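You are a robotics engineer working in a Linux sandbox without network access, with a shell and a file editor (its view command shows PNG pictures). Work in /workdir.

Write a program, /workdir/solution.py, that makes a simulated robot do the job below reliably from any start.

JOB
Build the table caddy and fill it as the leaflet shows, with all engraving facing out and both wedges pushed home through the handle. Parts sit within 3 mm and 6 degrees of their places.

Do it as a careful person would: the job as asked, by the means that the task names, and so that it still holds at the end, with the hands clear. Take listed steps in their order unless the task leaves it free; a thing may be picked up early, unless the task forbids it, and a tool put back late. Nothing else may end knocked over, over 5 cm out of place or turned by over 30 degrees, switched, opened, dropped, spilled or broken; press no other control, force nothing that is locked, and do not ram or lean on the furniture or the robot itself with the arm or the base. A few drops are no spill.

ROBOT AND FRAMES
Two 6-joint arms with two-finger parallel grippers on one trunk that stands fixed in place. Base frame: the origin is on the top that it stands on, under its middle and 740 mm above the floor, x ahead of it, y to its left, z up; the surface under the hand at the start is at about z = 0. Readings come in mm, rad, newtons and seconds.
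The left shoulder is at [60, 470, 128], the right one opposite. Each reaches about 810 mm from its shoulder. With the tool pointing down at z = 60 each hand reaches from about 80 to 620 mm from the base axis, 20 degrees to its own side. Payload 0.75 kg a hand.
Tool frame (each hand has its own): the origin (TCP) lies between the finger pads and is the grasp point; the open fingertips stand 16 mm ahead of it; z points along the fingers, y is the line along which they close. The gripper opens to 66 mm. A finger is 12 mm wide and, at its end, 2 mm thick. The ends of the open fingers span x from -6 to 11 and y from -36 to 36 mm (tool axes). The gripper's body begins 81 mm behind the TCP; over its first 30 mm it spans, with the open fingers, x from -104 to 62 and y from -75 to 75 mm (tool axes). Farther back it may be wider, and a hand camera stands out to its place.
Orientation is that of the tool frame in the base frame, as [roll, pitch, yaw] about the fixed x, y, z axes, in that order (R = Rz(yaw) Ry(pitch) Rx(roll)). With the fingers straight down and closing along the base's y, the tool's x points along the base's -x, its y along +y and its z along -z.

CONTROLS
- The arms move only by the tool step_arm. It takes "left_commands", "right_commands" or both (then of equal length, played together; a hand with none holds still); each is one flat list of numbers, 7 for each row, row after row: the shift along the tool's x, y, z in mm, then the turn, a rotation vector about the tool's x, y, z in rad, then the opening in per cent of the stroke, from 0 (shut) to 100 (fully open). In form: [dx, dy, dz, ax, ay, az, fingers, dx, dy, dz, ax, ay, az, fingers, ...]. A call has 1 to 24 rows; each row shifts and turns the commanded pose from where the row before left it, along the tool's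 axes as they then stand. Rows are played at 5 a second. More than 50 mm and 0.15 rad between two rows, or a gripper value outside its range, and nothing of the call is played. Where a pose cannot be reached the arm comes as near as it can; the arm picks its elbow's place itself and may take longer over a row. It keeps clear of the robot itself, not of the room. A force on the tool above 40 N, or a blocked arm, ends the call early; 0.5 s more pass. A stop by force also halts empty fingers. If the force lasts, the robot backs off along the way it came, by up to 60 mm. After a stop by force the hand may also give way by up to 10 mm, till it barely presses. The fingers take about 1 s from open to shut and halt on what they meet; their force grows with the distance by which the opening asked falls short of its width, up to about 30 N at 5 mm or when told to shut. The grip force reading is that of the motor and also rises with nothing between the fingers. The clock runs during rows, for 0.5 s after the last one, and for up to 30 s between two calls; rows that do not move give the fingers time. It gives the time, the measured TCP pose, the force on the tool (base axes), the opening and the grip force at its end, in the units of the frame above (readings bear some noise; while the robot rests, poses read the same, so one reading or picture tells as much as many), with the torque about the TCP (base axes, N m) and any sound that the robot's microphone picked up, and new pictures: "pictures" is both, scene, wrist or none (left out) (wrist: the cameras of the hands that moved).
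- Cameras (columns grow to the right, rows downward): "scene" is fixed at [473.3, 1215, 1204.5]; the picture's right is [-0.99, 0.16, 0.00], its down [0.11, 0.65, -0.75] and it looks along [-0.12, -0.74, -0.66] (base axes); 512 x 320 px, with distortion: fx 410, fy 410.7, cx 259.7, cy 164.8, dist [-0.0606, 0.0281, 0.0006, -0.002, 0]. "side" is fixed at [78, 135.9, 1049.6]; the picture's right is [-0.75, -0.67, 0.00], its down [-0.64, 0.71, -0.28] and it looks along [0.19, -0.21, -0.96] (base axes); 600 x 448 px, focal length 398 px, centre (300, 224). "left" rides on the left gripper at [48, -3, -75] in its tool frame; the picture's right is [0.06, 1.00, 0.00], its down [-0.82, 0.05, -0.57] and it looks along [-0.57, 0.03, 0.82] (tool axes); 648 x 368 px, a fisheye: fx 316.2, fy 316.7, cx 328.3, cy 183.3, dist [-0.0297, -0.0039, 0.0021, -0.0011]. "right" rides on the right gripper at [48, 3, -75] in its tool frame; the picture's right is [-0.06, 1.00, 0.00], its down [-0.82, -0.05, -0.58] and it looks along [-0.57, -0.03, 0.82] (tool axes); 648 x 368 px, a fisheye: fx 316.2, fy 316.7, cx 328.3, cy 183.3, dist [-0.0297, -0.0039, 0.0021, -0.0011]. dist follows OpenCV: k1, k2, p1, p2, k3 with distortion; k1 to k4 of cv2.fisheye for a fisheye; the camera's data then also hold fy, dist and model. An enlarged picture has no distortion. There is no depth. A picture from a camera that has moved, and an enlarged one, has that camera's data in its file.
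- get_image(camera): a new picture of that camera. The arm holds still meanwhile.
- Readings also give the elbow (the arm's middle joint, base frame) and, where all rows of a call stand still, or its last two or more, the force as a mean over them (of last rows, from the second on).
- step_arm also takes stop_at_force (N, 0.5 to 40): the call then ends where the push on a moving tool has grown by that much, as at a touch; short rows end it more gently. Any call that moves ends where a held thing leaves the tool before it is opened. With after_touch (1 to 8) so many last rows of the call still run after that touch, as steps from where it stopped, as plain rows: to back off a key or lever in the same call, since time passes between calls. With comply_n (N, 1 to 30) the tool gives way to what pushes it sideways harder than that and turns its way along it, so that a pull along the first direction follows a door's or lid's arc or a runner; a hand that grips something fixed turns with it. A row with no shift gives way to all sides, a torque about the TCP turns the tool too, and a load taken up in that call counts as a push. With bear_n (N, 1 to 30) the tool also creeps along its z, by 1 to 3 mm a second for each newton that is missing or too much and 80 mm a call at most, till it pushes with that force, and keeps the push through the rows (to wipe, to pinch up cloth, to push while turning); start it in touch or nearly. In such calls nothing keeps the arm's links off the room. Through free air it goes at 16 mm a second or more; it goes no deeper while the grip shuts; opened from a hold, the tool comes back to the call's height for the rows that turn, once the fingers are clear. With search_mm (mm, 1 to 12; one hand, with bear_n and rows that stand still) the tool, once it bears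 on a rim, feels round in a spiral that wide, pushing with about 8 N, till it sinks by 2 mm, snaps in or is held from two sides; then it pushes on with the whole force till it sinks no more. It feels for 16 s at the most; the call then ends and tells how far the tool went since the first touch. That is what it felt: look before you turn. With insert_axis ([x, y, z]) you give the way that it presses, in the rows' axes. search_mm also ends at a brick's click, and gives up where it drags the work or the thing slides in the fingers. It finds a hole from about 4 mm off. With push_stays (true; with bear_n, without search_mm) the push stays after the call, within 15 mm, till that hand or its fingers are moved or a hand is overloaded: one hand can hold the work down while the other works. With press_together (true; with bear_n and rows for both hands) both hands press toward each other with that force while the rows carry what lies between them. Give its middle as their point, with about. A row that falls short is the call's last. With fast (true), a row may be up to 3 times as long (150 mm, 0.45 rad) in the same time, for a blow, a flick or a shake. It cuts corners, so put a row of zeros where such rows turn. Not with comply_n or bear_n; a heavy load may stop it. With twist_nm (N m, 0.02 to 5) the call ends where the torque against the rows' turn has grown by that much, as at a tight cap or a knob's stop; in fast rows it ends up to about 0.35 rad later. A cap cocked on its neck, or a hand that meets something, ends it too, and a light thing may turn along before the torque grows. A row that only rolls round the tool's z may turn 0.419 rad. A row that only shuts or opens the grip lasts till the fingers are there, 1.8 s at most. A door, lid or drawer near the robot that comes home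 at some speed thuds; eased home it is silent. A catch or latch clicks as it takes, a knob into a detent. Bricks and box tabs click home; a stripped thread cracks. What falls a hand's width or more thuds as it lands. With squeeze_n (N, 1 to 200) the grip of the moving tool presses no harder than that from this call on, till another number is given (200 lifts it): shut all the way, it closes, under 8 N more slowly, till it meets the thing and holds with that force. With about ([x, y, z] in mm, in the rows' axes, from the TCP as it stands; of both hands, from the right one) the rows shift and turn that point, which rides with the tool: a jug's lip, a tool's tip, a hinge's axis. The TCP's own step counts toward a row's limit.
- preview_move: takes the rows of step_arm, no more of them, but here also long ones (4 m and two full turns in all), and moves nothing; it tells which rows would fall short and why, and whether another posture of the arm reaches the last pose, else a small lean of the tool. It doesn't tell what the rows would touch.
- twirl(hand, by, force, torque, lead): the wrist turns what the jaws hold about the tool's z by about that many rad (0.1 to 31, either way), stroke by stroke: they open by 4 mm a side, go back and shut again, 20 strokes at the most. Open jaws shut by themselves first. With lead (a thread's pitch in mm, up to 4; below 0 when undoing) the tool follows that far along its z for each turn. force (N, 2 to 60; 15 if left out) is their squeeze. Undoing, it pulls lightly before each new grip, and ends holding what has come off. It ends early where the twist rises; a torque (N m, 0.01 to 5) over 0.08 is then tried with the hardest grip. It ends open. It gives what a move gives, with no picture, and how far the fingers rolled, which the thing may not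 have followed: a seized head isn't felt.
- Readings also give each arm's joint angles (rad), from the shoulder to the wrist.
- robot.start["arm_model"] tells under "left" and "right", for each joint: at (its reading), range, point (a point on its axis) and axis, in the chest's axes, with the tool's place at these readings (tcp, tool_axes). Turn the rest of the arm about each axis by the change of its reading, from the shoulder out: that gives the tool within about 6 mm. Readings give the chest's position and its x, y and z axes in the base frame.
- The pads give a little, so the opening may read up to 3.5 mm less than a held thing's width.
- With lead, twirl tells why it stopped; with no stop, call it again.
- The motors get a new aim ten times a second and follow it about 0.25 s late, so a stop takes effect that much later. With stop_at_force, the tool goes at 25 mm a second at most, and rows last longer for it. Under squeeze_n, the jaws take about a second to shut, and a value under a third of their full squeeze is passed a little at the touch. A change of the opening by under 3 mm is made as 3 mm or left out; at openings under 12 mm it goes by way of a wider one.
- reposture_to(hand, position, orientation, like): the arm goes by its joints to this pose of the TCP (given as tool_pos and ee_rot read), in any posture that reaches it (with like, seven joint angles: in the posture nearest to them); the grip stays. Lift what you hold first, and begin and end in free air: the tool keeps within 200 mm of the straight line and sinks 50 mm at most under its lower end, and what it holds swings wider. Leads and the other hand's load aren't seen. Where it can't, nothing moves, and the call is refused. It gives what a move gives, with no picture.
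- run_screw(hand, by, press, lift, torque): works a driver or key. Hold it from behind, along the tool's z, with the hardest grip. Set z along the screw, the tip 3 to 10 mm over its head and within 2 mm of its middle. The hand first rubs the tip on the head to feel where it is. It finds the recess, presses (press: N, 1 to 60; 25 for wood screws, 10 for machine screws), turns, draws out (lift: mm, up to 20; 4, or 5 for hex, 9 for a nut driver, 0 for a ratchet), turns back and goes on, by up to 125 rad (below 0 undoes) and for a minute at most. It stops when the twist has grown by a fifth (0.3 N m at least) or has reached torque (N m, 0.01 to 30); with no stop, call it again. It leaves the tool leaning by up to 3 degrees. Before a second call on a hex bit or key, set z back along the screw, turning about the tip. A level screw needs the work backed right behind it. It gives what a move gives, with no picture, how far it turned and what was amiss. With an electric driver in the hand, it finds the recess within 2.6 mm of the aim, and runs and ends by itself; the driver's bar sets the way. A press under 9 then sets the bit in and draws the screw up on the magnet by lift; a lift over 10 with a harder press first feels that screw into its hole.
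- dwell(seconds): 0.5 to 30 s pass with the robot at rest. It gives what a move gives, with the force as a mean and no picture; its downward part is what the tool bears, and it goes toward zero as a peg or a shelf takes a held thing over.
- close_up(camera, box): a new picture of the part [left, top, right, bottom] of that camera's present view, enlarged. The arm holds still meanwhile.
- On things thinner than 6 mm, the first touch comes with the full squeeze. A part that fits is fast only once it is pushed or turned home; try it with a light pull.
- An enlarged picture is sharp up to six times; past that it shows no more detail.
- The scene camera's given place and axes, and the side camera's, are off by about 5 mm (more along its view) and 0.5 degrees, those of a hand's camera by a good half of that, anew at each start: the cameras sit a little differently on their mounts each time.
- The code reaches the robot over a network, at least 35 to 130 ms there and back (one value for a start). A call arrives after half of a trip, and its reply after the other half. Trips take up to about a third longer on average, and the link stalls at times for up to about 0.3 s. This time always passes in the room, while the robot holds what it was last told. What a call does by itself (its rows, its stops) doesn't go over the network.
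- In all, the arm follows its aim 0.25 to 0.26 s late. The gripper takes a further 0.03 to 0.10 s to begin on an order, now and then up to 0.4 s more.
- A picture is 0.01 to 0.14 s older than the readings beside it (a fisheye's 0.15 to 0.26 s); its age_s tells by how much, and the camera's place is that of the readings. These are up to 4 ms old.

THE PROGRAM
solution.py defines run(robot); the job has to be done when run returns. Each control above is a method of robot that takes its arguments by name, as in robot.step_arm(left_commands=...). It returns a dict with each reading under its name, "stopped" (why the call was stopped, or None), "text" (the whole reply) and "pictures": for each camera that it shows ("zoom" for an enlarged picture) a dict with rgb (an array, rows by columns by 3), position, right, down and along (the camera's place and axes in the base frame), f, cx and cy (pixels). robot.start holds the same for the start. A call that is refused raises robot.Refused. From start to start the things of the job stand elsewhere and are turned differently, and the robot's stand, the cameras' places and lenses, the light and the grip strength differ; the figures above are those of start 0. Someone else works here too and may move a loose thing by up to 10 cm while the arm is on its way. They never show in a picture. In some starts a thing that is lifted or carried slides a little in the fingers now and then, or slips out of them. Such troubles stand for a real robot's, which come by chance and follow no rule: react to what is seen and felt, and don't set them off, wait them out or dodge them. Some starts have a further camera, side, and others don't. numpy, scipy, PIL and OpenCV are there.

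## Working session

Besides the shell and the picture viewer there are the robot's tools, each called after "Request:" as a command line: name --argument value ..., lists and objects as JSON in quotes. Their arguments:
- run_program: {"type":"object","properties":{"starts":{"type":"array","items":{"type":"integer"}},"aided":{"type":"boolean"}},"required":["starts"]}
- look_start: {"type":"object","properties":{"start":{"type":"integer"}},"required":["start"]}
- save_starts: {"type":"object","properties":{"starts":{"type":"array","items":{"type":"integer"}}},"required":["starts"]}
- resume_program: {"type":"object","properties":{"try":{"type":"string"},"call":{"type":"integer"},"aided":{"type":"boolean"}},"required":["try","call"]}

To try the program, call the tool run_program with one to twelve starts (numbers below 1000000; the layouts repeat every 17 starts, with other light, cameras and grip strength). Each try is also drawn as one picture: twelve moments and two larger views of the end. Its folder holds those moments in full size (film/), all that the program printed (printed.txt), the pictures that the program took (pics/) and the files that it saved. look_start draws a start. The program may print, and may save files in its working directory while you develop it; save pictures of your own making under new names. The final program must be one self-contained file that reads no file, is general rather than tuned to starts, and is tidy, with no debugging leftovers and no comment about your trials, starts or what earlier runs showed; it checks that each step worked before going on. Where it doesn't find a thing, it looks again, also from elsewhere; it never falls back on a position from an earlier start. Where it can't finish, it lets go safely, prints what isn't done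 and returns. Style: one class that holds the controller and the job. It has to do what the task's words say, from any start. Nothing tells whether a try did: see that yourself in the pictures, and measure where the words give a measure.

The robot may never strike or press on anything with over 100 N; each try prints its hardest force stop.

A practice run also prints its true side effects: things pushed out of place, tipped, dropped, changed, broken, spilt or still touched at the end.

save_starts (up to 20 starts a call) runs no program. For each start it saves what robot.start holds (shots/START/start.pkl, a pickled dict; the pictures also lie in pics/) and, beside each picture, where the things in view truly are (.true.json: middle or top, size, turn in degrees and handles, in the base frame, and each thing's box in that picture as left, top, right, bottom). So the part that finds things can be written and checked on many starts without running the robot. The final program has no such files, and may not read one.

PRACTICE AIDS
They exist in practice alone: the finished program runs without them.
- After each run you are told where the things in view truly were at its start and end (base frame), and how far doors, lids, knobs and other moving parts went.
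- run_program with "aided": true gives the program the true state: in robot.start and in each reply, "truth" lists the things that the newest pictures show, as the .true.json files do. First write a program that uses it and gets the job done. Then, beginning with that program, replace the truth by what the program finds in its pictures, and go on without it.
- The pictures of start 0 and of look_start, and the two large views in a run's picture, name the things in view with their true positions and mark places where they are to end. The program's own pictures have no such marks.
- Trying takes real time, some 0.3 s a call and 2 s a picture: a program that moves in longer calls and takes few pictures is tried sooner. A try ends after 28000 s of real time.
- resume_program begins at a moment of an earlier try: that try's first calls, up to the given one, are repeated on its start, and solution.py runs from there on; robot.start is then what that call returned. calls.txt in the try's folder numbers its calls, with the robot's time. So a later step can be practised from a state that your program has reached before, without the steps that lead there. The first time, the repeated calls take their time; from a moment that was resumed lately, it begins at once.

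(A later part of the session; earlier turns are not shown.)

```bash
cd /workdir && cat src/f_handling.py
```

```text
    # ------------------------------------------------------------ handling

    def near(self, name):
        """A thing, and the flat parts around it whose edges help to place it."""
        middle = self.where(name)[:3, 3]
        return [name] + [other for other, thing in self.things.items() if thing.shape and thing.shape.flat
                         and np.linalg.norm(self.where(other)[:3, 3] - middle) < 200]

    def choose_grasp(self, hand, name, choices, here, goal, ignore=()):
        """The grasp, and the twin turn of the thing at its goal, that leave the most room at both ends.

        Either end may be None. Grasps like those that have just failed cost more. Gives the room less the cost,
        the grasp and the twin.
        """
        how, scene, known = HANDLING[name], self.obstacles(hand, [name, *ignore], False), {}

        def room(T, grasp, leaving):
            key = (leaving, grasp.brush, *T.round(1).ravel())
            if key not in known:
                rise = 25 + how.gates[0].level if leaving else 38
                opening = min(grasp.width + 10, grasp.opening) if leaving else grasp.opening
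                known[key] = 12
                for width, way in [(opening, shift(z=rise * share) @ T) for share in (0, 1, 0.5)] + [
                        (opening if leaving else STROKE, T @ shift(z=-grasp.clear - 25))]:
                    if known[key] > 2:
                        found = self.room_at(hand, way, empty_gripper(width), scene)
                        known[key] = min(known[key], found + grasp.brush + leaving * how.give)
                q = arm_joints(hand, shift(z=rise) @ T)
                known[key] -= 0.1 * q[5] ** 2 + 30 * max(0.6 - q[2], 0)
            return known[key]

        best = (-np.inf, None, None)
        for grasp in sorted(choices, key=lambda grasp: grasp.cost):
            if 12 - grasp.cost <= best[0]:
                break
            first = 12 if here is None else room(here @ grasp.pose, grasp, False)
            cost = grasp.cost + 2 * sum(here is not None and span(T, here @ grasp.pose) < 45 for T in self.snags)
            for twin in how.twins if first > 2 else ():
                last = 12 if goal is None else room(goal @ inv(twin) @ grasp.pose, grasp, True)
                score = 0.9 * min(first, last) + 0.1 * max(first, last) - cost if last > 2 else -np.inf
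                if score > best[0]:
                    best = (score, grasp, twin)
        return best

    def approach(self, hand, name, grasp):
        """Comes to a thing along the fingers, looking on the way."""
        self.grasp[hand], tolerance = grasp, min(0.15 * (grasp.opening - grasp.width), 1.5)

        def look():
            self.unsettle(name, 0.1)
            self.look(hand, self.near(name), self.outline(name), True)
            if name in self.missing:
                raise RuntimeError(f"the {name} isn't where it was")

        def hover():
            goal = self.where(name) @ grasp.pose
            return goal @ shift(z=-grasp.clear), -16 * goal[:3, 2], [(0, 0, TIP)]

        self.snags.append(self.where(name) @ grasp.pose)
        self.travel(hand, self.snags[-1] @ shift(z=-grasp.clear - 25), 3)
        look()
        self.grip(hand, grasp.opening)
        for _ in range(3):
            self.settle(hand, *hover(), tolerance)
            look()
            if self.miss(hand, *hover()) < 1.5 * tolerance:
                break
        self.slide(hand, self.where(name) @ grasp.pose @ shift(z=grasp.press), 8, 1)

    def close_on(self, hand, name, grasp):
        self.approach(hand, name, grasp)
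        self.grip(hand, 0, squeeze_n=grasp.squeeze)
        if not self.holds(hand):
            self.let_go(hand)
            raise RuntimeError(f"the fingers missed the {name}")
        self.snags.clear()

    def holds(self, hand):
        grasp = self.grasp[hand]
        return -4 < self.reply[hand + "_opening"] - grasp.width < 2.5 + span(grasp.pose, grasp.held) / 10

    def let_go(self, hand):
        """Opens the fingers and draws them back."""
        grasp = self.grasp[hand]
        self.grip(hand, np.clip(self.reply[hand + "_opening"] + 5, min(grasp.opening, grasp.width + 10), STROKE))
        self.adrift.add(hand)
        self.play(hand, [self.aim[hand] @ shift(z=-share * (grasp.clear + 28)) for share in np.arange(1, 7) / 6])
        self.open_wide(hand)

    def seize(self, hand, name, grasp, twin):
        """Shuts the fingers on a thing, which goes along with them from then on."""
        self.close_on(hand, name, grasp)
        self.source = self.where(name) @ twin
        off = gap(self.where(name) @ grasp.pose, self.where(hand)) * [1, 0, 1, 0, 1, 0]
        self.put(name, inv(grasp.held @ screw(off)) @ twin, np.zeros(6), hand)
        self.loosen(name, spread(0.3, 0.4, 0.3, 0.7, 0.3, 0.7), self.where(hand) @ shift(z=TIP - 5))
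        self.unsettle(name, 0.5)

    def pick(self, hand, name, grasp, twin):
        """Lifts a thing out of its rest."""
        self.park(OTHER[hand])
        self.seize(hand, name, grasp, twin)
        self.slide(hand, shift(z=38) @ self.where(hand), 8)

    def meeting(self, name, choices):
        """One of some grasps, and a pose in the air for a held thing at which the other hand can take it so."""
        giver = self.things[name].parent
        taker, found, flat = OTHER[giver], [], SHAPES[name].flat
        body, held, scene = self.body(giver), self.relative(giver, name), self.obstacles(giver, other_arm=False)
        turns = Rotation.from_quat(self.random.normal(size=(4000 if flat else 20000, 4))).as_matrix()
        turns = turns if flat else turns[turns[:, 2, 2] > 0.7]
        for R, grasp in zip(turns, itertools.cycle(choices)):
            T = pose(R, self.random.uniform((220, -120, 220), (400, 120, 340))) @ shift(*-SHAPES[name].middle)
            joints = [self.reach(hand, T @ tool) for hand, tool in (
                (giver, held), (taker, grasp.pose), (taker, grasp.pose @ shift(z=-grasp.clear - 35)))]
            if all(q is not None for q in joints):
                ease = min(np.min(joints - JOINT_LOW), np.min(JOINT_HIGH - joints), 0.5)
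                found.append((grasp.cost / 20 - ease, len(found), grasp, T, joints))
        for _, _, grasp, T, joints in sorted(found):
            arm = gather(links(giver, joints[0]))
            both_arms = Record(planes=np.vstack([scene.planes, arm.planes]), points=scene.points)
            if self.clearance(giver, joints[0], body, scene) > 35 and all(
                    self.clearance(taker, q, empty_gripper(STROKE), both_arms) > 35 for q in joints[1:]):
                return grasp, T
        raise RuntimeError(f"the hands can't pass the {name}")

    def hand_over(self, name, choices, goal=None):
        """Passes a held thing to the other hand, which takes it in one of some grasps."""
        giver = self.things[name].parent
        taker, (grasp, T) = OTHER[giver], self.meeting(name, passable(choices, [self.grasp[giver]]))
        twin = np.eye(4) if goal is None else self.choose_grasp(taker, name, [grasp], None, goal)[2]
        self.lift_clear(giver)
        self.travel(giver, self.tool_for(name, T), 3)
        self.unsettle(name)
        self.look(giver, [name], self.outline(name), True)
        way = T[:3, 3] - SHOULDER[taker] - 500 * Z
        along = T[:3, 2] * (T[:3, 2] @ way)
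        sight = unit(along if SHAPES[name].flat else way - along)
        if self.watch(taker, self.outline(name), heading(sight), min(np.arccos(-sight[2]) / DEG, 75), 240, 0, [name]):
            view = self.snap(taker, self.outline(name))
            self.match(view, [name], True)
            if SHAPES[name].flat and np.subtract(*self.both_ways(view, name)) < -0.05:
                raise RuntimeError(f"the {name} is held the wrong way round")
        self.seize(taker, name, grasp, twin)
        self.unsettle(name, 0.5)
        self.let_go(giver)
        self.park(giver)

    def ways_out(self, name):
        """Shifts along the table that leave a thing more room, without running it into others. The best are first."""
        planes, points, ways = gather(self.scene([name])).planes, self.outline(name) + 3 * Z, []
        points = points[self.random.choice(len(points), 120)]
        for bearing in range(0, 360, 5):
            moves = np.arange(0, 124, 4)[:, None] * turn("z", bearing)[:3, 0]
            rooms = distances(planes, (moves[:, None] + points).reshape(-1, 3)).reshape(len(moves), -1)
            ends, sunk = points.mean(0) + moves, np.mean(rooms < 0, axis=1)
            gains = (np.minimum(rooms.min(1), 40) + np.minimum(distances(planes, ends + 100 * Z), 110) / 2
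                     - 150 * np.cumsum(np.maximum(sunk - sunk[0], 0)) - np.linalg.norm(moves, axis=1) / 8
                     - np.abs(ends[:, :2] - np.clip(ends[:, :2], (130, -520), (520, 330))).sum(1))
            ways += [(gain, move) for gain, move in zip(gains[8::4], moves[8::4]) if gain > gains[0] - 15]
        return [move for _, move in sorted(ways, key=lambda way: -way[0])[:80]]

    def drag(self, name):
        """Presses the fingertips on a fallen thing, and draws it to where it has more room."""
        here, scenes = self.where(name), {hand: self.obstacles(hand, [name], False) for hand in HANDS}

        def free(hand, press, moves):
            return all(self.room_at(hand, shift(*move) @ here @ press.pose, empty_gripper(press.opening),
                                    scenes[hand]) > 2.5 for move in moves)

        ways = [(press, (here @ press.pose)[:3, 2]) for press in presses(SHAPES[name], here, self.random)]
        choices = [(hand, press) for press, way in ways for hand in HANDS
                   if way[2] < -0.5 and free(hand, press, np.outer([0, -35], way))]
        for move, (hand, press) in itertools.product(self.ways_out(name), choices[:60]):
            if free(hand, press, np.outer([1, 0.5, 0.75, 0.25], move)):
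                self.park(OTHER[hand])
                self.approach(hand, name, press)
                self.suppose(name, shift(*move) @ self.where(name))
                shares = np.maximum(np.linspace(-0.2, 1, 22), 0)
                self.play(hand, [shift(*move * share) @ self.aim[hand] for share in shares], 1, bear_n=4)
                self.let_go(hand)
                return True
        return False

    def make_room(self, name):
        """Clears the condiments that stand around a fallen thing, or else drags it. Failing that, doubts its place."""
        here = self.where(name)
        others = [other for other in self.in_the_way([(here, SHAPES[name].solids)], 60)
                  if other != name and self.where(other)[2, 2] > 0.9]
        for other in others:
            self.put_aside(other)
        if not (others or self.drag(name)):
            self.doubted = [apply(here, SHAPES[name].middle)]
            self.forget(name, here)

    def rescue(self, name, goal):
        """Takes a fallen thing as best it can, and passes it on till it is held as its goal asks."""
        how, here = HANDLING[name], self.where(name)

        def option(hand, choices, cost):
            pinches = [grasp for grasp in choices if grasp.width == THICK] * 8
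            skewed = [askew(grasp, self.random.uniform(-0.8, 0.8, 3) * [1, 0, 0.5]) for grasp in pinches]
            score, grasp, _ = self.choose_grasp(hand, name, [*choices, *skewed, *map(bolder, choices)], here, None)
            return score - cost, hand, grasp

        _, best, _ = self.choose_grasp(how.hand, name, how.grasps, None, goal)
        finals = [grasp for grasp in how.grasps if best and grasp.cost == best.cost
                  and self.choose_grasp(how.hand, name, [grasp], None, goal)[1]]
        helps = passable(how.rescues, finals)
        middles = [grasp for grasp in helps if not grasp.press]
        _, hand, grasp = max(option(OTHER[how.hand], helps, 0), option(how.hand, passable(how.rescues, middles), 3))
        if grasp:
            self.pick(hand, name, grasp, np.eye(4))
            if hand == how.hand:
                self.hand_over(name, middles)
            return self.hand_over(name, finals, goal)
        _, hand, grasp = max(option(hand, how.rescues, 0) for hand in HANDS)
        if grasp:
            self.pick(hand, name, grasp, np.eye(4))
        else:
            self.make_room(name)
        raise RuntimeError(f"the {name} has no room for a good grasp")

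    def tool_for(self, name, T):
        """The tool pose that puts a held thing at T."""
        return T @ inv(self.relative(name, self.things[name].parent))

    def seat(self, name):
        """Where a part belongs, going by the part that guides it in."""
        host = HANDLING[name].host
        return self.where(host) @ inv(ON_BASE[host]) @ ON_BASE[name]

    def offset(self, name, T):
        """How far a thing's feet lie from where they would with the thing at T."""
        return apply(self.where(name), HANDLING[name].feet) - apply(T, HANDLING[name].feet)

    def focus(self, name):
        return np.vstack([apply(self.where("base"), corners(-106, 106, -66, 66, 0, WALL)), self.outline(name)])

    def observe(self, hand, name, rough=False):
        """Looks at a part and the caddy together. Tells whether the picture shows both."""
        for loose in (name, "base"):
            self.unsettle(loose, 0.05)
        if self.things[name].parent == OTHER[hand]:
            self.look(OTHER[hand], self.near("base") + [name], self.focus(name), rough)
        seen = self.look(hand, self.near("base") + [name], self.focus(name), rough)
        return name in seen and len(seen) > 1

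    def inspect(self, hand, name):
        """Looks at a part and the caddy from the views that suit it."""
        seen = False
        for bearing, tilt in HANDLING[name].views:
            points = np.vstack([apply(T, HANDLING[name].feet) for T in (self.where(name), self.seat(name))])
            points = np.vstack([points + step for step in corners(-15, 15, -15, 15, 10, 25)])
            if self.watch(hand, points, bearing, tilt, 320, ignore=[name, "base"]):
                seen |= self.observe(hand, name, not seen)
        return seen

    def enter(self, name, seat, gate, side, aside, look):
        """Gets a held thing into an opening, with the corner on one side leading.

        A tab has next to no play along its slot. So the plate is tilted till one corner leads, that corner is
        dipped in, and the plate is slid to the slot's end, where it drops.
        """
        hand, how = self.things[name].parent, HANDLING[name]
        low = gate.corner * [side, 1, 1]
        lean = shift(-side * gate.inset) @ shift(*low) @ turn("z", -side * gate.tilt) @ shift(*-low)
        onward, up, across = (seat(0)[:3, :3] @ axis for axis in (side * X, how.back, Z))

        def advanced(T, depth):
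            if up[2] < 0.9:
                return shift(*-depth * up) @ T
            return self.dipped(hand, T, apply(self.relative(name, hand), low), depth)

        def hover():
            entry = self.tool_for(name, shift(*0.3 * aside) @ seat(gate.level - 1) @ lean)
            above = advanced(entry, -4)
            foot, points = (apply(self.relative(name, hand), p) for p in (low, how.feet))
            return above, 18 * unit(apply(above, foot) - apply(entry, foot)) + 7 * aside, points

        def lead(axis):
            return (apply(self.where(name), low) - apply(seat(gate.level), low)) @ axis

        def dip(depth):
            self.play(hand, [advanced(self.aim[hand], depth * share) for share in (0.4, 0.7, 1)], 1)

        for _ in range(3):
            self.settle(hand, *hover(), 0.65, 6)
            look()
            if self.miss(hand, *hover()) < 0.85:
                break
        for _ in range(3):
            if lead(up) + gate.depth > 0.6:
                dip(lead(up) + gate.depth)
        for _ in range(6):
            if gate.tilt and side and lead(up) > -gate.drop and lead(onward) < gate.play:
                step = 3 * onward - np.clip(0.7 * lead(across), -1.5, 1.5) * across
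                self.play(hand, [shift(*step * share) @ self.aim[hand] for share in (0.5, 1)])
        if lead(up) > -gate.drop:
            dip(5)
        look(True)
        return lead(up) < -np.clip(gate.depth + 0.4, 1.8, 3)

    def short_of(self, name, T):
        """How much further in a thing has to go to be at T."""
        return (self.offset(name, T) @ T[:3, :3] @ HANDLING[name].back).max()

    def sink(self, name, seat, level, look):
        """Moves on a thing that has entered its opening, and tells whether it got to a level."""
        for push in (1, 3):
            free = self.ease(self.things[name].parent, self.tool_for(name, seat(level - push)))
            look(True)
            if not free or self.short_of(name, seat(level)) < (2.5 if level else 1.5):
                break
        off = self.offset(name, seat(level)) @ seat(level)[:3, :3]
        return self.short_of(name, seat(level)) < 4.5 and np.abs(np.cross(off, HANDLING[name].back)).max() < 7

    def lower(self, name, place, gates, aside, look, stray=0.0):
        """Brings a held thing through its openings to its place, and tells whether it got there."""
        hand, back = self.things[name].parent, HANDLING[name].back

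        def seat(level):
            return place() @ shift(*level * back)

        def passes(gate, side, end):
            off = shift(*np.cross(back, self.random.normal(size=3)) * stray)
            levels = [gate.level - 6] * (gate.level > end + 12) + [end]
            return (self.enter(name, lambda level: seat(level) @ off, gate, side, aside, look)
                    and all(self.sink(name, seat, level, look) for level in levels))

        inner = 1 if place()[:3, 0] @ (SHOULDER[hand] - place()[:3, 3]) > 0 else -1
        return all(any(passes(gate, inner * side, end) for side in gate.sides)
                   for gate, end in zip(gates, [below.level + 8 for below in gates[1:]] + [0]))

    def set_in(self, name, entered=False):
        """Puts a held part into the caddy. If it won't go, it is drawn out, seen afresh, and aimed a little off.

        A part that has entered already is set straight and moved on from there.
        """
        hand, how = self.things[name].parent, HANDLING[name]
        aside = self.seat(name)[:3, :3] @ how.aside

        def look(touched=False):
            for loose in (name, "base") if touched else ():
                self.unsettle(loose, 0.35)
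            self.observe(OTHER[hand], name, touched)

        def seat(level):
            return self.seat(name) @ shift(*level * how.back)

        def above():
            return self.tool_for(name, shift(*15 * aside * (how.gates[0].level < WALL)) @ seat(how.gates[0].level + 25))

        if not entered:
            self.travel(hand, above())
        for stray in (None,) * entered + (0, 0.4, 0.8):
            if not self.inspect(OTHER[hand], name):
                raise RuntimeError(f"the {name} isn't seen over the caddy")
            if (all(self.sink(name, seat, level, look) for level in (self.short_of(name, seat(0)), 0)) if stray is None
                    else self.lower(name, lambda: self.seat(name), how.gates, aside, look, stray)):
                return self.leave(name, "base")
            self.slide(hand, above(), 6)
            self.unsettle(name, 0.5)
            self.unsettle("base", 0.5)
        raise RuntimeError(f"the {name} doesn't go in")

    def leave(self, name, parent):
        """Lets go of a thing where it now rests."""
        hand = self.things[name].parent
        self.put(name, self.relative(name, parent), np.zeros(6), parent)
        self.unsettle(name)
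        self.let_go(hand)

    def set_down(self, name, T, parent=None):
        """Stands a held thing on the table or in a rack, at a pose in that frame."""
        hand = self.things[name].parent

        def place():
            return self.where(parent) @ T if parent else T

        for stray in (0, 1, 1.5):
            self.travel(hand, self.tool_for(name, shift(z=40) @ place()))
            self.unsettle(name, 0.5)
            self.look(hand, self.near(name), self.outline(name), True)
            if self.lower(name, place, [gate(16, sides=(0, 0))], np.zeros(3), lambda *_: None, stray):
                doubt = spread(2, 0.5, 0.6, 1.5, 0.3, 0.3) if parent else spread(2, 2, 0.3, 0.1, 0.1, 0)
                self.put(name, T, doubt, parent)
                return self.let_go(hand)
            self.slide(hand, shift(z=25) @ self.where(hand), 6)
        raise RuntimeError(f"the {name} can't be set down")
```

```bash
cd /workdir && cat src/g_finding.py src/h_job.py
```

```text
    # ------------------------------------------------------------ finding

    def visit(self, points, tilt, distance, swing=0.0, roll=0.0, ignore=(), hand=None):
        """Brings a camera to view some points from its shoulder's side, or swung from there. Gives its hand."""
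        middle = points.mean(0)
        hand = hand or HANDS[int(middle[1] < 60)]
        self.park(OTHER[hand])
        outward, ahead = ((p - SHOULDER[hand]) * [1, 1, 0] for p in (middle, PARKED[hand][:3, 3]))
        far, short = np.linalg.norm(outward), distance * np.sin(tilt * DEG)
        needed = np.arccos(np.clip((far ** 2 + short ** 2 - 230 ** 2) / (2 * far * short), -1, 1)) / DEG
        bearing = heading(outward) + swing + np.copysign(needed, np.cross(ahead, outward)[2]) * (swing == 0)
        return hand if self.watch(hand, points, bearing, tilt, distance, roll, ignore) else None

    def scan(self, place, hand=None, swing=0.0):
        """Takes a picture of the table around a place, to search in."""
        hand = self.visit(np.array([[*place, 0.0]]), 20 + abs(swing) / 3, 350, swing, 0, list(self.things), hand)
        if hand:
            view, own = self.snap(hand), self.arm(hand)
            shown = self.visible_edges(view, self.match(view, ["base", "deck", *IN_RACK], True), self.state)
            known = np.vstack([np.zeros(3), *(apply(self.where(name), edges[0]) for name, edges in shown.items())])
            arms = gather(own[:2] + own[3:] + self.arm(OTHER[hand])).planes
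            self.scans.append(make_scan(view, self.where(hand + " camera"), arms, known))

    def scan_more(self, last):
        """Scans where a thing was last, from a new side, or else where the table has been seen least."""
        if last is not None:
            place = last[:2] + self.random.normal(size=2) * 6 * len(self.scans)
            return self.scan(place, HANDS[self.random.integers(2)], self.random.uniform(-50, 50))
        seen = np.vstack([np.zeros(3), *(scan.ends[scan.free] for scan in self.scans)])
        counts, xs, ys = np.histogram2d(seen[:, 0], seen[:, 1], (range(110, 660, 60), range(-640, 330, 60)))
        x, y = np.unravel_index(np.argmin((counts + 1) * self.random.uniform(1, 3, counts.shape)), counts.shape)
        self.scan((xs[x] + 30, ys[y] + 30))

    def by_outline(self, name, shape):
        """A way to score poses of a plate by the edges in the last scans."""
        screens = gather(self.scene([name])).planes
        sights = [(scan, edge_distances(scan.sectors), free_depths(scan, screens)) for scan in self.scans[-8:]]

        def score(R, middles, step):
            gains = sum(outline_gains(shape, R, middles, *sight, 2 + step) for sight in sights) / len(sights)
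            return 2 * gains.min(1) + gains.max(1)

        return score

    def by_colour(self, name, unlike=()):
        """A way to score poses of a thing by its colour. It isn't seen against known things, but for unlike ones."""
        shape, own = SHAPES[name], [name, *self.carried(name)]
        screens, masks = (gather(self.scene(ignore)).planes for ignore in (own, [*own, *unlike]))
        sights = [[(scan, evidence(scan, colour, masks), free_depths(scan, screens)) for scan in self.scans]
                  for colour in [COLOURS.get(name, WOOD)] + [COLOURS["salt"]] * (name == "pepper")]

        def score(R, middles, _):
            origins = middles - R @ shape.middle
            body = likeness(shape, R, origins, sights[0])
            if name == "pepper":  # Its bright cap tells it from shadows.
                return body * (0.35 + likeness(SHAKER_CAP, R, origins, sights[1]))
            return body

        return score

    def refine(self, shape, score, R, middles, freedom, wrong=()):
        """Improves on guesses at a thing's turn and middle, but for wrong places. Gives the best score and pose."""
        for step in (12, 9, 7, 5, 4, 3, 2, 1.5, 1, 0.5):
            scores = score(R, middles, step)
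            for place in wrong:
                scores[np.linalg.norm(middles - place, axis=1) < (15 if shape.flat else 30)] = -1
            best = np.argsort(-scores)[:int(20 * step)]
            moves = self.random.normal(size=(20 * len(best), 6)) * step * freedom
            moves *= self.random.uniform(size=(len(moves), 1)) * (np.arange(len(moves)) >= len(best))[:, None]
            R = np.tile(R[best], (20, 1, 1)) @ Rotation.from_rotvec(moves[:, 3:]).as_matrix()
            middles = np.tile(middles[best], (20, 1)) + moves[:, :3]
        return scores.max(), pose(R[0], middles[0]) @ shift(*-shape.middle)

    def search_fallen(self, name, last, wrong):
        """Searches for a thing around its last pose, however it may lie, lean or be caught upright."""
        shape, count, noise, uniform = SHAPES[name], 21000, self.random.standard_t, self.random.uniform
        if shape.flat:
            score, headings = self.by_outline(name, shape), heading(last[:3, 0]) + 20 * noise(1.5, count)
            tilts = np.clip(uniform(-40, 220, count), 0, 180)
        else:
            score, headings = self.by_colour(name, ["racks", "base", "deck", *IN_RACK]), uniform(0, 360, count)
            tilts = np.clip(uniform(-30, 150, count), 0, 90)
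        angles = np.c_[headings, tilts + 3 * noise(3, count), 3 * noise(1, count)]
        R, origin = Rotation.from_euler("ZXZ", angles, True).as_matrix(), apply(last, shape.middle) * [1, 1, 0]
        moves, caught = np.clip(45 * noise(4, (count, 3)), -240, 240), slice(count // 3)
        R[caught] = last[:3, :3] @ Rotation.from_rotvec(noise(2, (count // 3, 3)) * [0.05, 0.04, 0.12]).as_matrix()
        moves[caught] = moves[caught] * [0.4, 0.25, 0.25] @ last[:3, :3].T
        middles, planes = origin + moves * [1, 1, 0], gather(TABLE + self.scene([name])).planes
        probes = np.vstack([shape.points[::4], shape.covered]) - shape.middle
        middles[:, 2] = shape.thick / 2 * np.abs(R[:, 2, 2]) + rest_heights(
            planes, probes @ R.transpose(0, 2, 1) + middles[:, None])
        middles[caught, 2] -= np.maximum(uniform(-60, 60, count // 3), 0)

        def plausible(R, middles, step):
            scores = score(R, middles, step)
            if shape.flat:
                scores += 0.2 - np.linalg.norm(middles - origin, axis=1) / 1500
                ranks = np.argsort(-scores)
                scores[ranks[500:]] = -1
                for k in ranks[:500]:
                    depth = -distances(planes, middles[k] + probes[::2] @ R[k].T).min()
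                    scores[k] -= max(depth - 3 - step / 2, 0) / 6
            return scores

        best, T = self.refine(shape, plausible, R, middles, spread(1, 1, 0.7, 1.2, 0.6, 0.6), wrong)
        return best, T @ FLIP[0] if name == "deck" and T[2, 2] < 0 else T

    def search(self, name, wrong):
        """Searches for a thing that rests on the table, but for wrong places. Gives the best score and pose."""
        shape, screens = SHAPES[name], gather(self.scene([name, *self.carried(name)])).planes
        swing, count = np.pi if name in HANDLING else 0.4, 20000 if name in CONDIMENTS else 6000
        score, results = self.by_colour(name), []
        for stance in stances(name):
            places = self.random.uniform((20, -720, -swing), (700, 420, swing), (count, 3))
            for step in (20, 12, 8, 5, 3, 2, 1):
                R = Rotation.from_rotvec(places[:, 2:] * Z).as_matrix()
                scores = score(R @ stance[:3, :3], R @ apply(stance, shape.middle) + places * [1, 1, 0], step)
                if shape.profile:
                    scores *= (distances(screens, places * [1, 1, 0] + 22 * Z) > 2) * (0.75 + stance[2, 2] / 4)
                for place in wrong:
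                    scores[np.linalg.norm(places[:, :2] - place[:2], axis=1) < 30] = 0
                elite = places[np.argsort(-scores)[:5 * step]]
                places = np.vstack([elite, np.repeat(elite, 30, 0)])
                places[len(elite):] += self.random.normal(size=(30 * len(elite), 3)) * step * [1, 1, 0.01]
            results.append((scores.max(), shift(*elite[0, :2]) @ turn("z", elite[0, 2] / DEG) @ stance))
        return max(results, key=lambda result: result[0])

    def suppose(self, name, T):
        """Takes a thing to rest at about the pose that a search gave."""
        self.put(name, T, np.zeros(6))
        doubt = spread(8, 8, 4, 6, 6, 5) if name in self.unsteady else spread(8, 8, 0.3, 0.1, 0.1, 3)
        share = np.repeat([0.4, 1.4 if name in WEDGES else 0.4], 3) if name in IN_RACK else 1
        self.loosen(name, share * doubt, shift(*apply(T, SHAPES[name].middle)))

    def forget(self, name, last=np.eye(4)):
        """Takes a thing out of the scene until it is found. It is kept far below its last pose."""
        self.put(name, pose(last[:3, :3], (*last[:2, 3], -5000)), np.zeros(6))

    def study(self, name, swing, hand=None):
        """A close picture of a thing: from above if it lies, and from aslant if it stands."""
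        names, lying = [name, *self.carried(name)], SHAPES[name].flat == (abs(self.where(name)[2, 2]) > 0.5)
        points = self.outline(*names)
        hand = self.visit(points, 18 if lying else 42, 285, swing, ignore=names, hand=hand)
        return hand and self.snap(hand, np.vstack([points + step for step in corners(-15, 15, -15, 15, 0, 0)]))

    def both_ways(self, view, name):
        """The shares of a thing's outline that a picture shows, the way round that its model is and the other."""
        thing, state, cov, T, shares = self.things[name], self.state.copy(), self.cov.copy(), self.where(name), []
        for guess in (T, half_turned(thing.shape, T)):
            self.suppose(name, guess)
            fit = self.fit(view, [name, *self.carried(name)], True)
            shares.append(fit.found / max(sum(fit.count.values()), len(self.outline(name)) / 4, 75))
        self.things[name], self.state, self.cov = thing, state, cov
        return shares

    def orient(self, view, name):
        """Turns a loose thing's model half round once the pictures favour that. Gives the share that this one shows."""
        shares = self.both_ways(view, name)
        self.things[name].lead += shares[0] - shares[1]
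        if self.things[name].lead <= 0:
            self.suppose(name, half_turned(SHAPES[name], self.where(name)))
        return max(shares)

    def confirm(self, name, T, hand=None):
        """Looks closely at where a search has a thing. Tells whether it is there, either way round."""
        self.suppose(name, half_turned(BASE, T) if name == "base" and T[0, 0] > 0 else T)
        view = self.study(name, 0, hand)
        return bool(view and self.orient(view, name) > 0.6 and self.match(view, [name, *self.carried(name)], True))

    def confirm_fallen(self, name, T):
        """Looks from three sides at where a search has a thing that may lie anyhow."""
        self.suppose(name, T)
        return (SHAPES[name].flat or self.confirm(name, T)) and sum(self.check(name, s) for s in (35, 0, -35)) > 1

    def find(self, name, confirm, last=None):
        """Searches for a thing and makes sure of it. As long as it isn't found, more of the table is scanned."""
        shape, fallen = SHAPES[name], last is not None and name in self.unsteady
        wrong, self.doubted = self.doubted, []
        for _ in range(12):
            results = [self.search_fallen(name, last, wrong)] if fallen else []
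            if not (fallen and shape.flat):
                results = [(0.7 * score, T) for score, T in results] + [self.search(name, wrong)]
            score, T = max(results, key=lambda result: result[0])
            if score > 0.1:
                if confirm(name, T):
                    return
                wrong = wrong[-4:] + [apply(T, shape.middle)]
            self.forget(name, T if last is None else last)
            for near in (last is not None, fallen and shape.flat):
                self.scan_more(apply(last, shape.middle) if near else None)
        raise RuntimeError(f"the {name} isn't found")

    def face(self, view, name):
        """Turns a plate's model round if the side in view shows that the engraving is on the other."""
        half, bottom, top = ENGRAVED[name]
        T = inv(self.where(view.hand + " camera")) @ self.where(name)
        front = inv(T)[2, 3] > 0
        grid = np.stack(np.meshgrid(np.arange(-half, half, 0.5), np.arange(bottom, top, 0.5),
                                    THICK * (front - 0.5)), -1)[:, :, 0]
        patch = sample(view.rgb, project(view, apply(T, grid))).mean(2).astype(np.uint8)
        ink = np.mean(patch < 0.8 * cv2.dilate(cv2.medianBlur(patch, 5), np.ones((13, 13))))
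        if (ink > 0.17) != front and abs(unit(T[:3, 3]) @ T[:3, 2]) > 0.3:
            self.things[name].pose = self.things[name].pose @ screw(self.state[self.slots[name]]) @ FLIP[0]
            self.reserve(name, spread(0.5, 0.5, 0.5, 1, 0.3, 0.3))
        return ink

    def check(self, name, swing):
        """Looks again at a thing where it should be, and tells whether it is there."""
        self.unsettle(name)
        names, view = {name, *self.carried(name)}, self.study(name, swing, HANDLING[name].hand)
        view = view or self.study(name, swing, OTHER[HANDLING[name].hand])
        if view and name in self.unsteady and self.things[name].parent is None:
            self.orient(view, name)
        shares = self.match(view, self.near(name), True) if view else {}
        if sum(shares.get(part, 0) > 0.68 for part in names) <= len(self.missing & names):
            return False
        if name in ENGRAVED:
            self.face(view, name)
        return True

    def locate(self, name):
        """Makes sure where a thing is: where it was last, or else wherever a new search finds it."""
        last, swings = self.where(name), (30, 55) if name in IN_RACK else (0, 40)
        if last[2, 3] < -100 or not any(self.check(name, swing) for swing in swings):
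            self.scans, self.unsteady = [], self.unsteady | {name} - {"base"}
            self.forget(name, last)
            for hand, swing in itertools.product(HANDS, (-35, 35)):
                self.scan(apply(last, SHAPES[name].middle)[:2], hand, swing)
            self.find(name, self.confirm if name == "base" else self.confirm_fallen, last)

    def confirm_racks(self, name, T):
        """Looks for the plates in the main rack."""
        self.suppose(name, T)
        for part, slot in IN_RACK.items():
            self.put(part, slot, spread(1.5, 0.3, 0.6, 1.5, 0.3, 0.2), name)
        plates, seen = list(IN_RACK)[:5], set()
        for swing in (-25, 30):
            if self.visit(self.outline(*plates), 35, 330, swing, ignore=[name, *plates], hand="left"):
                seen.update(self.look("left", plates, self.outline(*plates), True))
        return len(seen) > 3

    def confirm_leaflet(self, name, T):
        """Settles the leaflet's place by the edges of its front."""
        front = T @ ON_LEAFLET
        middles = front[:3, 3] + self.random.normal(size=(1000, 3)) * [10, 50, 0]
        _, front = self.refine(SHEET, self.by_outline(name, SHEET), np.tile(front[:3, :3], (1000, 1, 1)), middles,
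                               spread(1, 1, 0, 0, 0.3, 0.1))
        T = front @ inv(ON_LEAFLET)
        self.put(name, shift(*T[:2, 3]) @ turn("z", heading(T[:3, 0])), np.zeros(6))
        return True

    def calibrate(self, hand):
        """Looks at the base from several sides, which shows how the arm's joints differ from their readings."""
        self.scans, seen = [], 0
        for tilt, distance, swing, roll in [(15, 300, 0, 0), (25, 280, 0, 70), (25, 280, 0, -70), (48, 320, 20, 0)]:
            if "base" in self.things:
                points = self.outline("base")
                seen += bool(self.visit(points, tilt, distance, swing, roll, ["base"], hand)
                             and self.look(hand, ["base"], points, True))
            if not seen:
                for place in SCANS["base"]:
                    self.scan(place, hand)
                self.find("base", lambda name, T: self.confirm(name, T, hand))
                seen = 1

    def survey(self):
        """Finds everything on the table, while the hands keep out of what hasn't been seen."""
        for hand in HANDS:
            self.park(hand)
        for hand in HANDS[::-1]:
            self.calibrate(hand)
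        self.scans = []
        for place in SCANS["left"]:
            self.scan(place, "left")
        self.find("racks", self.confirm_racks)
        self.put("walls", np.eye(4), np.zeros(6), "racks")
        del self.unexplored["side"]
        for place in SCANS["right"]:
            self.scan(place, "right")
        self.find("leaflet", self.confirm_leaflet)
        del self.unexplored["back"]
        for name in ("deck", *CONDIMENTS[::-1]):
            self.find(name, self.confirm)
        del self.unexplored["table"]

    # ------------------------------------------------------------ the job

    def loose_condiments(self):
        return [name for name in CONDIMENTS if self.things[name].parent is None]

    def in_the_way(self, parts, margin):
        """The loose condiments that stand near some (pose, solids) pairs."""
        planes = np.vstack([placed(*part) for part in parts])
        return [name for name in self.loose_condiments() if distances(planes, self.outline(name)).min() < margin]

    def free_spots(self, name):
        """Places on the table to stand a condiment, away from the work, the roomiest first."""
        spots = lattice(range(160, 560, 20), range(-560, -200, 20), [6])
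        far = np.linalg.norm((spots - SHOULDER[HANDLING[name].hand])[:, :2], axis=1)
        room = np.minimum(distances(gather(self.scene([name])).planes, spots), 100)
        for T in (SITE, self.where("base")):
            room = np.minimum(room, np.linalg.norm(spots - T[:3, 3], axis=1) - 190)
        room -= np.abs(far - 380) / 12
        return [shift(*spot[:2]) for spot in spots[np.argsort(-room)[:40:8]]]

    def fetch(self, name, goals, depth=0):
        """Takes a thing in a grasp that suits one of some goals, after making room for that. Gives the goal, if any."""
        how = HANDLING[name]
        for goal in goals:
            task = how.hand, name, how.grasps, self.where(name), goal
            score, grasp, twin = self.choose_grasp(*task)
            others = [other for other in self.loose_condiments() if other != name]
            if score < 5 and others and depth < 2:
                best, ideal, _ = self.choose_grasp(*task, others)
                if ideal and (best > max(score + 2, 0) or not grasp):
                    T = self.where(name) @ ideal.pose
                    ways = [T, shift(z=38) @ T, T @ shift(z=-ideal.clear - 25)]
                    for other in self.in_the_way([part for way in ways for part in gripper(way, STROKE)], 10):
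                        if other != name:
                            self.put_aside(other, depth + 1)
                    score, grasp, twin = self.choose_grasp(*task)
            if grasp:
                self.pick(how.hand, name, grasp, twin)
                return goal
        return None

    def persist(self, name, step):
        """Finds a thing and does a step with it until that has worked, and clears up after each mishap."""
        trouble = None
        while self.tries[name] < 12:
            self.tries[name] += 1
            try:
                if trouble:
                    self.recover()
                    if name in self.missing:
                        self.forget(name, self.where(name))
                self.locate(name)
                if step():
                    return
            except self.troubles as error:
                trouble = error
        raise RuntimeError(trouble or f"the {name} isn't in its place")

    def put_aside(self, name, depth=0):
        """Stands a condiment where it is out of the way."""
        def step():
            spots = self.free_spots(name)
            spot = self.fetch(name, spots, depth)
            if spot is None:
                self.rescue(name, spots[0])
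            self.set_down(name, spots[0] if spot is None else spot)
            return self.check(name, 0)

        self.persist(name, step)

    def rack_plaque(self):
        """Stands the plaque in a slot that has come free, since it is in the way of the hand that takes the wedges."""
        def step():
            if self.fetch("plaque", [self.where("racks") @ SPARE_SLOT]) is None:
                self.rescue("plaque", self.where("racks") @ SPARE_SLOT)
            self.travel("left", self.tool_for("plaque", shift(z=60) @ self.seat("plaque") @ shift(y=WALL)))
            self.inspect("right", "plaque")
            self.set_down("plaque", SPARE_SLOT, "racks")
            return True

        self.persist("plaque", step)

    def lose(self, name):
        """Takes a thing that has left the fingers to be in a rest that it was close over, or else to have fallen."""
        way = HANDLING[name].gates[0].level / 2 * HANDLING[name].back
        if span(self.relative(name, "base"), ON_BASE[name] @ shift(*way)) < np.linalg.norm(way) + 40:
            self.put(name, ON_BASE[name] @ shift(*way / 2), spread(*np.abs(way) * 0.7 + 1, 2, 2, 2), "base")
        elif span(self.where(name), shift(z=20) @ self.source) < 40:
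            self.suppose(name, self.source)
        else:
            self.forget(name, self.where(name))

    def recover(self):
        """Frees both hands. What is still held goes back to a rest, and what has fallen has to be found again."""
        for hand in HANDS:
            for name in self.carried(hand):
                if not self.holds(hand):
                    self.lose(name)
        for hand in HANDS:
            if self.opening[hand] == 0 and not self.carried(hand):
                self.realign(hand)
                self.let_go(hand)
            elif self.room(hand) < MARGIN / 2:
                self.realign(hand)
                self.slide(hand, self.where(hand) @ shift(z=-30), 6)
        for name in self.carried("left") + self.carried("right"):
            self.put_back(name)

    def put_back(self, name):
        """Stands a held thing on the table or in its rack, or else lays it down where there is room."""
        hand = self.things[name].parent
        self.park(OTHER[hand])
        self.lift_clear(hand)
        body, scene = self.body(hand), self.obstacles(hand)
        if name in CONDIMENTS:
            spots = [spot @ spin for spot in self.free_spots(name) for spin in HANDLING[name].twins]
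            rooms = [min(self.room_at(hand, self.tool_for(name, shift(z=20) @ T), body, scene), 15) for T in spots]
            if max(rooms) > 10:
                return self.set_down(name, spots[np.argmax(rooms)])
        if name in IN_RACK and any(self.grasp[hand] is grasp for grasp in HANDLING[name].grasps):
            return self.set_down(name, SPARE_SLOT if name == "plaque" else IN_RACK[name], "racks")
        spots = lattice(range(150, 520, 40), range(-450, 250, 40), [body.points[:, 2].max() + 40])
        above = max((shift(*spot) @ turn("z", self.random.uniform(-180, 180)) @ DOWN for spot in spots),
                    key=lambda T: self.room_at(hand, shift(z=-15) @ T, body, scene) - abs(T[1, 3]) / 100)
        self.travel(hand, above)
        self.ease(hand, shift(z=-42) @ above)
        self.forget(name, self.where(name))
        self.let_go(hand)

    def base_way(self):
        """Poses along which the base can slide and turn to its site, one way round or the other."""
        start, planes = self.where("base"), gather(self.scene(["base", *CONDIMENTS])).planes
        angle = (heading(SITE[:3, 0]) - heading(start[:3, 0]) + 90) % 180 - 90
        shares, ways = np.linspace(0, 1, 13), []
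        for k in range(150):
            bulge, pace = self.random.normal(size=3) * [k / 3, k / 3, 0], np.exp(self.random.normal() * k / 150)
            total = angle - np.copysign(180, angle) * (k % 2) * (abs(angle) > 70)
            way = [shift(*s * (SITE - start)[:3, 3] + 4 * s * (1 - s) * bulge) @ start @ turn("z", total * s ** pace)
                   for s in shares]
            rubs = [max(12 - distances(planes, apply(T, BASE.points[::3])).min(), 0) for T in way]
            ways.append((sum(rubs) + k / 30, k, way))
        return min(ways)[2]

    def slide_base(self):
        """Slides the base to where both arms reach all of it, and tells whether it is there."""
        if abs(gap(self.where("base"), SITE)[5]) > np.pi / 2:
            self.put("base", self.where("base") @ turn("z", 180), spread(0.5, 0.5, 0.3, 0.1, 0.1, 0.2))
        way, hand = self.base_way(), HANDLING["base"].hand
        scene = self.obstacles(hand, ["base", *CONDIMENTS], False)
        rooms = [min(self.room_at(hand, T @ grasp.pose @ shift(z=-back), empty_gripper(grasp.opening), scene)
                     for T in way for back in (8, 34)) for grasp in BASE_GRASPS]
        grasp = BASE_GRASPS[np.argmax(rooms)]
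        swept = [part for T in way for part in [(T, BASE.solids), *gripper(T @ grasp.pose, STROKE)]]
        for name in self.in_the_way(swept + [(SITE, [WORK_SPACE])], 20):
            self.put_aside(name)
        if span(self.where("base"), SITE) < 18:
            return True
        if max(rooms) < 0:
            raise RuntimeError("no room to slide the base")
        self.park(OTHER[hand])
        self.close_on(hand, "base", grasp)
        hold = self.relative(hand, "base")
        self.slide(hand, shift(z=4) @ self.where(hand), 4)
        self.play(hand, [arm_frames(hand, self.trimmed(hand, shift(z=4) @ T @ hold))[-1] for T in way[1:]], 2)
        self.play(hand, [blend(self.aim[hand], shift(z=3) @ self.read[hand], 0.7)], 1)
        T = self.where(hand) @ inv(hold)
        self.suppose("base", shift(*T[:2, 3], SITE[2, 3]) @ turn("z", heading(T[:3, 0])))
        self.let_go(hand)
        return False

    def at_home(self, name):
        """Looks at a part that has been let go, and tells whether it sits in its place."""
        seen = self.inspect(OTHER[HANDLING[name].hand], name)
        T, back = ON_BASE[name], HANDLING[name].back
        error = inv(T) @ self.relative(name, "base")
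        feet = apply(error, HANDLING[name].feet) - HANDLING[name].feet
        up = Z if name in (*CONDIMENTS, "deck") else Y
        return (seen and (feet @ back).max() < (4 if name in CONDIMENTS else 1.8) and np.abs(feet).max() < 4.5
                and up @ error[:3, :3] @ up > np.cos(8 * DEG))

    def install(self, name):
        """Brings a part to its place in the caddy."""
        how = HANDLING[name]

        def step():
            entered = self.things[name].parent == "base" and span(self.relative(name, "base"), ON_BASE[name]) < 140
            if entered and self.at_home(name):
                return True
            self.locate("base")
            _, grasp, twin = self.choose_grasp(how.hand, name, how.grasps if entered else [], self.where(name), None)
            if grasp:
                self.park(OTHER[how.hand])
                self.seize(how.hand, name, grasp, twin)
            elif self.fetch(name, [self.seat(name)]) is None:
                if name in CONDIMENTS:
                    self.put_aside(name)
                    return False
                self.rescue(name, self.seat(name))
            self.set_in(name, bool(grasp))
            return self.at_home(name)

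        self.persist(name, step)

    def do_job(self):
        """Builds and fills the caddy in the leaflet's order."""
        left = list(ORDER)
        try:
            self.survey()
            self.persist("base", self.slide_base)
            while left:
                if left[0] == WEDGES[0]:
                    self.rack_plaque()
                self.install(left[0])
                del left[0]
        except self.troubles as trouble:
            print(f"Stopped, since {trouble}. Not in place: {', '.join(left)}.")
        for step in (self.recover, lambda: self.park("left"), lambda: self.park("right")):
            try:
                step()
            except self.troubles as trouble:
                print(f"The hands aren't clear, since {trouble}.")
```

```bash
cd /workdir && cat t30.py t30v.py ed.py dev_res.py dev_drop.py dev_all.py; du -sh runs bench; ls runs | tail -20
```

```text
from dev import *
import glob
def rest_map(planes,centre):
    eye=np.r_[centre[:2],1e5]; steps=np.arange(-250,251,5.0)
    heights=np.array([1-first_cuts(planes,eye,lattice([eye[0]+step],eye[1]+steps,[0]),0) for step in steps])*eye[2]
    heights=heights.astype(np.float32)
    def rest(points):
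        index=np.clip((points[...,:2]-(eye[:2]-252.5).astype(np.float32))*0.2,0,100).astype(int)
        return (heights[index[...,0],index[...,1]]-points[...,2]).max(1)
    return rest
class V(Dev):
    def search_fallen(self, name, last, wrong):
        shape, count, noise, uniform = SHAPES[name], self.P['count'], self.random.standard_t, self.random.uniform
        score, headings = self.by_outline(name, shape), heading(last[:3, 0]) + 20 * noise(1.5, count)
        tilts = np.clip(uniform(-40, 220, count), 0, 180)
        angles = np.c_[headings, tilts + 3 * noise(3, count), 3 * noise(1, count)]
        R, origin = Rotation.from_euler("ZXZ", angles, True).as_matrix(), apply(last, shape.middle) * [1, 1, 0]
        nc=int(count*self.P['caught']); ns=int(count*self.P['settled'])
        moves, caught = np.clip(45 * noise(4, (count, 3)), -240, 240), slice(nc)
        R[caught] = last[:3, :3] @ Rotation.from_rotvec(noise(2, (nc, 3)) * [0.05, 0.04, 0.12]).as_matrix()
        moves[caught] = moves[caught] * [0.4, 0.25, 0.25] @ last[:3, :3].T
        middles, planes = origin + moves * [1, 1, 0], gather(TABLE + self.scene([name])).planes
        probes = np.vstack([shape.points[::4], shape.covered]) - shape.middle
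        rest=rest_map(planes,origin); few=probes[::len(probes)//40+1].astype(np.float32)
        def height(R,m,p=probes): return shape.thick/2*np.abs(R[:,2,2])+rest(p@R.transpose(0,2,1).astype(np.float32)+m[:,None].astype(np.float32))
        if ns:
            s=slice(count-ns,count); m=middles[s]; r=R[s]; h=height(r,m,few)
            for step in self.P['steps']:
                r2=Rotation.from_rotvec(self.random.normal(size=(ns,3))*[step,step,0]).as_matrix()@r
                h2=height(r2,m,few); b=h2<h; r[b]=r2[b]; h[b]=h2[b]
        middles[:, 2] = height(R,middles)
        middles[caught, 2] -= np.maximum(uniform(-60, 60, nc), 0)
        def plausible(R, middles, step):
            scores = score(R, middles, step)
            scores += 0.2 - np.linalg.norm(middles - origin, axis=1) / 1500
            ranks = np.argsort(-scores)
            scores[ranks[500:]] = -1
            for k in ranks[:500]:
                depth = -distances(planes, middles[k] + probes[::2] @ R[k].T).min()
                scores[k] -= max(depth - 3 - step / 2, 0) / 6
            return scores
        best, T = self.refine(shape, plausible, R, middles, spread(1, 1, 0.7, 1.2, 0.6, 0.6), wrong)
        return best, T
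exec(open('t30v.py').read())
if __name__=='__main__':
    tag=sys.argv[1]; res={}
    for f in sorted(glob.glob('bench/*.pkl')):
        mem,scans,name,last,t=pickle.load(open(f,'rb'))
        cls,P=VARS[tag.split('#')[0]]
        j=cls.__new__(cls); j.restore(mem); j.scans=scans; j.P=P; j.random=np.random.default_rng(len(tag))
        c=time.process_time(); sc,T=j.search_fallen(name,last,[]); p=apply(T,SHAPES[name].middle)
        tilt=np.degrees(np.arccos(abs(T[2,2]))); e=np.linalg.norm(p-t[:3]); de=abs(tilt-min(t[4],180-t[4]))
        res[f]=(name,sc,e,de,t[4],time.process_time()-c)
    pickle.dump(res,open(f'v/bench_{tag}.pkl','wb'))
    a=np.array([r[1:] for r in res.values()]); ok=(a[:,1]<11)&(a[:,2]<8)
    print(tag,'ok',ok.sum(),'of',len(a),'time',a[:,4].mean().round(1),[(f[6:-4],r[0][:10],round(r[1],2),round(r[2]),int(r[4])) for (f,r),o in zip(res.items(),ok) if not o])
VARS={'old':(Dev,None),'s1':(V,dict(count=21000,caught=1/3,settled=1/2,steps=np.geomspace(0.4,0.04,14)))}
def sub(path, old, new, count=1):
    path='/workdir/'+path
    s=open(path).read(); assert old in s, (path, old); open(path,'w').write(s.replace(old,new) if count==0 else s.replace(old,new,count))
def between(path, first, after, new):
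    """replace from the text `first` up to (not including) the text `after`"""
    path='/workdir/'+path
    s=open(path).read(); a=s.index(first); b=s.index(after,a) if after else len(s); open(path,'w').write(s[:a]+new+s[b:])
A,B,M,C,D,E,F='src/a_geometry.py src/b_shapes.py src/b2_models.py src/c_pictures.py src/d_estimate.py src/e_motion.py src/f_handling.py'.split()
G,H='src/g_finding.py','src/h_job.py'
import sys,re
sys.path.insert(0,'/workdir')
from aid import *
def run(robot):
    f=find_mark(robot,'04[5-9]*/mark_trouble*.pkl') or find_mark(robot,'0[5-9]*/mark_trouble*.pkl')
    L=open(os.path.dirname(f)+'/log.txt').read().split('\n'); tag=os.path.basename(f)[5:-4]
    k=[i for i,l in enumerate(L) if f'MARK {tag} ' in l][0]
    name=(['deck']+[m[1] for l in L[:k] if (m:=re.search(r'NOTE DROP (.*?) [\d.]+ ',l))])[-1]
    j=Aid(robot,f); j.tries[name]=7; j.log('resumed',f,name)
    j.guarded(lambda: (j.recover(),go_on(j,[name])))
import sys
sys.path.insert(0,'/workdir')
from aid import *
def run(robot):
    j=Dropper(robot); j.stop_after=5
    j.arm_drops(ORDER,int(abs(robot.start['left_tool_pos'][0])*10))
    j.guarded(j.do_job)
import sys
sys.path.insert(0,'/workdir')
from aid import *
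def run(robot):
    j=Aid(robot)
    j.guarded(j.do_job)
53G	runs
1.8G	bench
061_start119
062_start118
063_start120
063_start121
063_start122
063_start123
063_start124
063_start125
064_start126
064_start127
064_start128
064_start129
064_start130
064_start131
065_start132
065_start133
065_start134
065_start135
065_start136
065_start137
```

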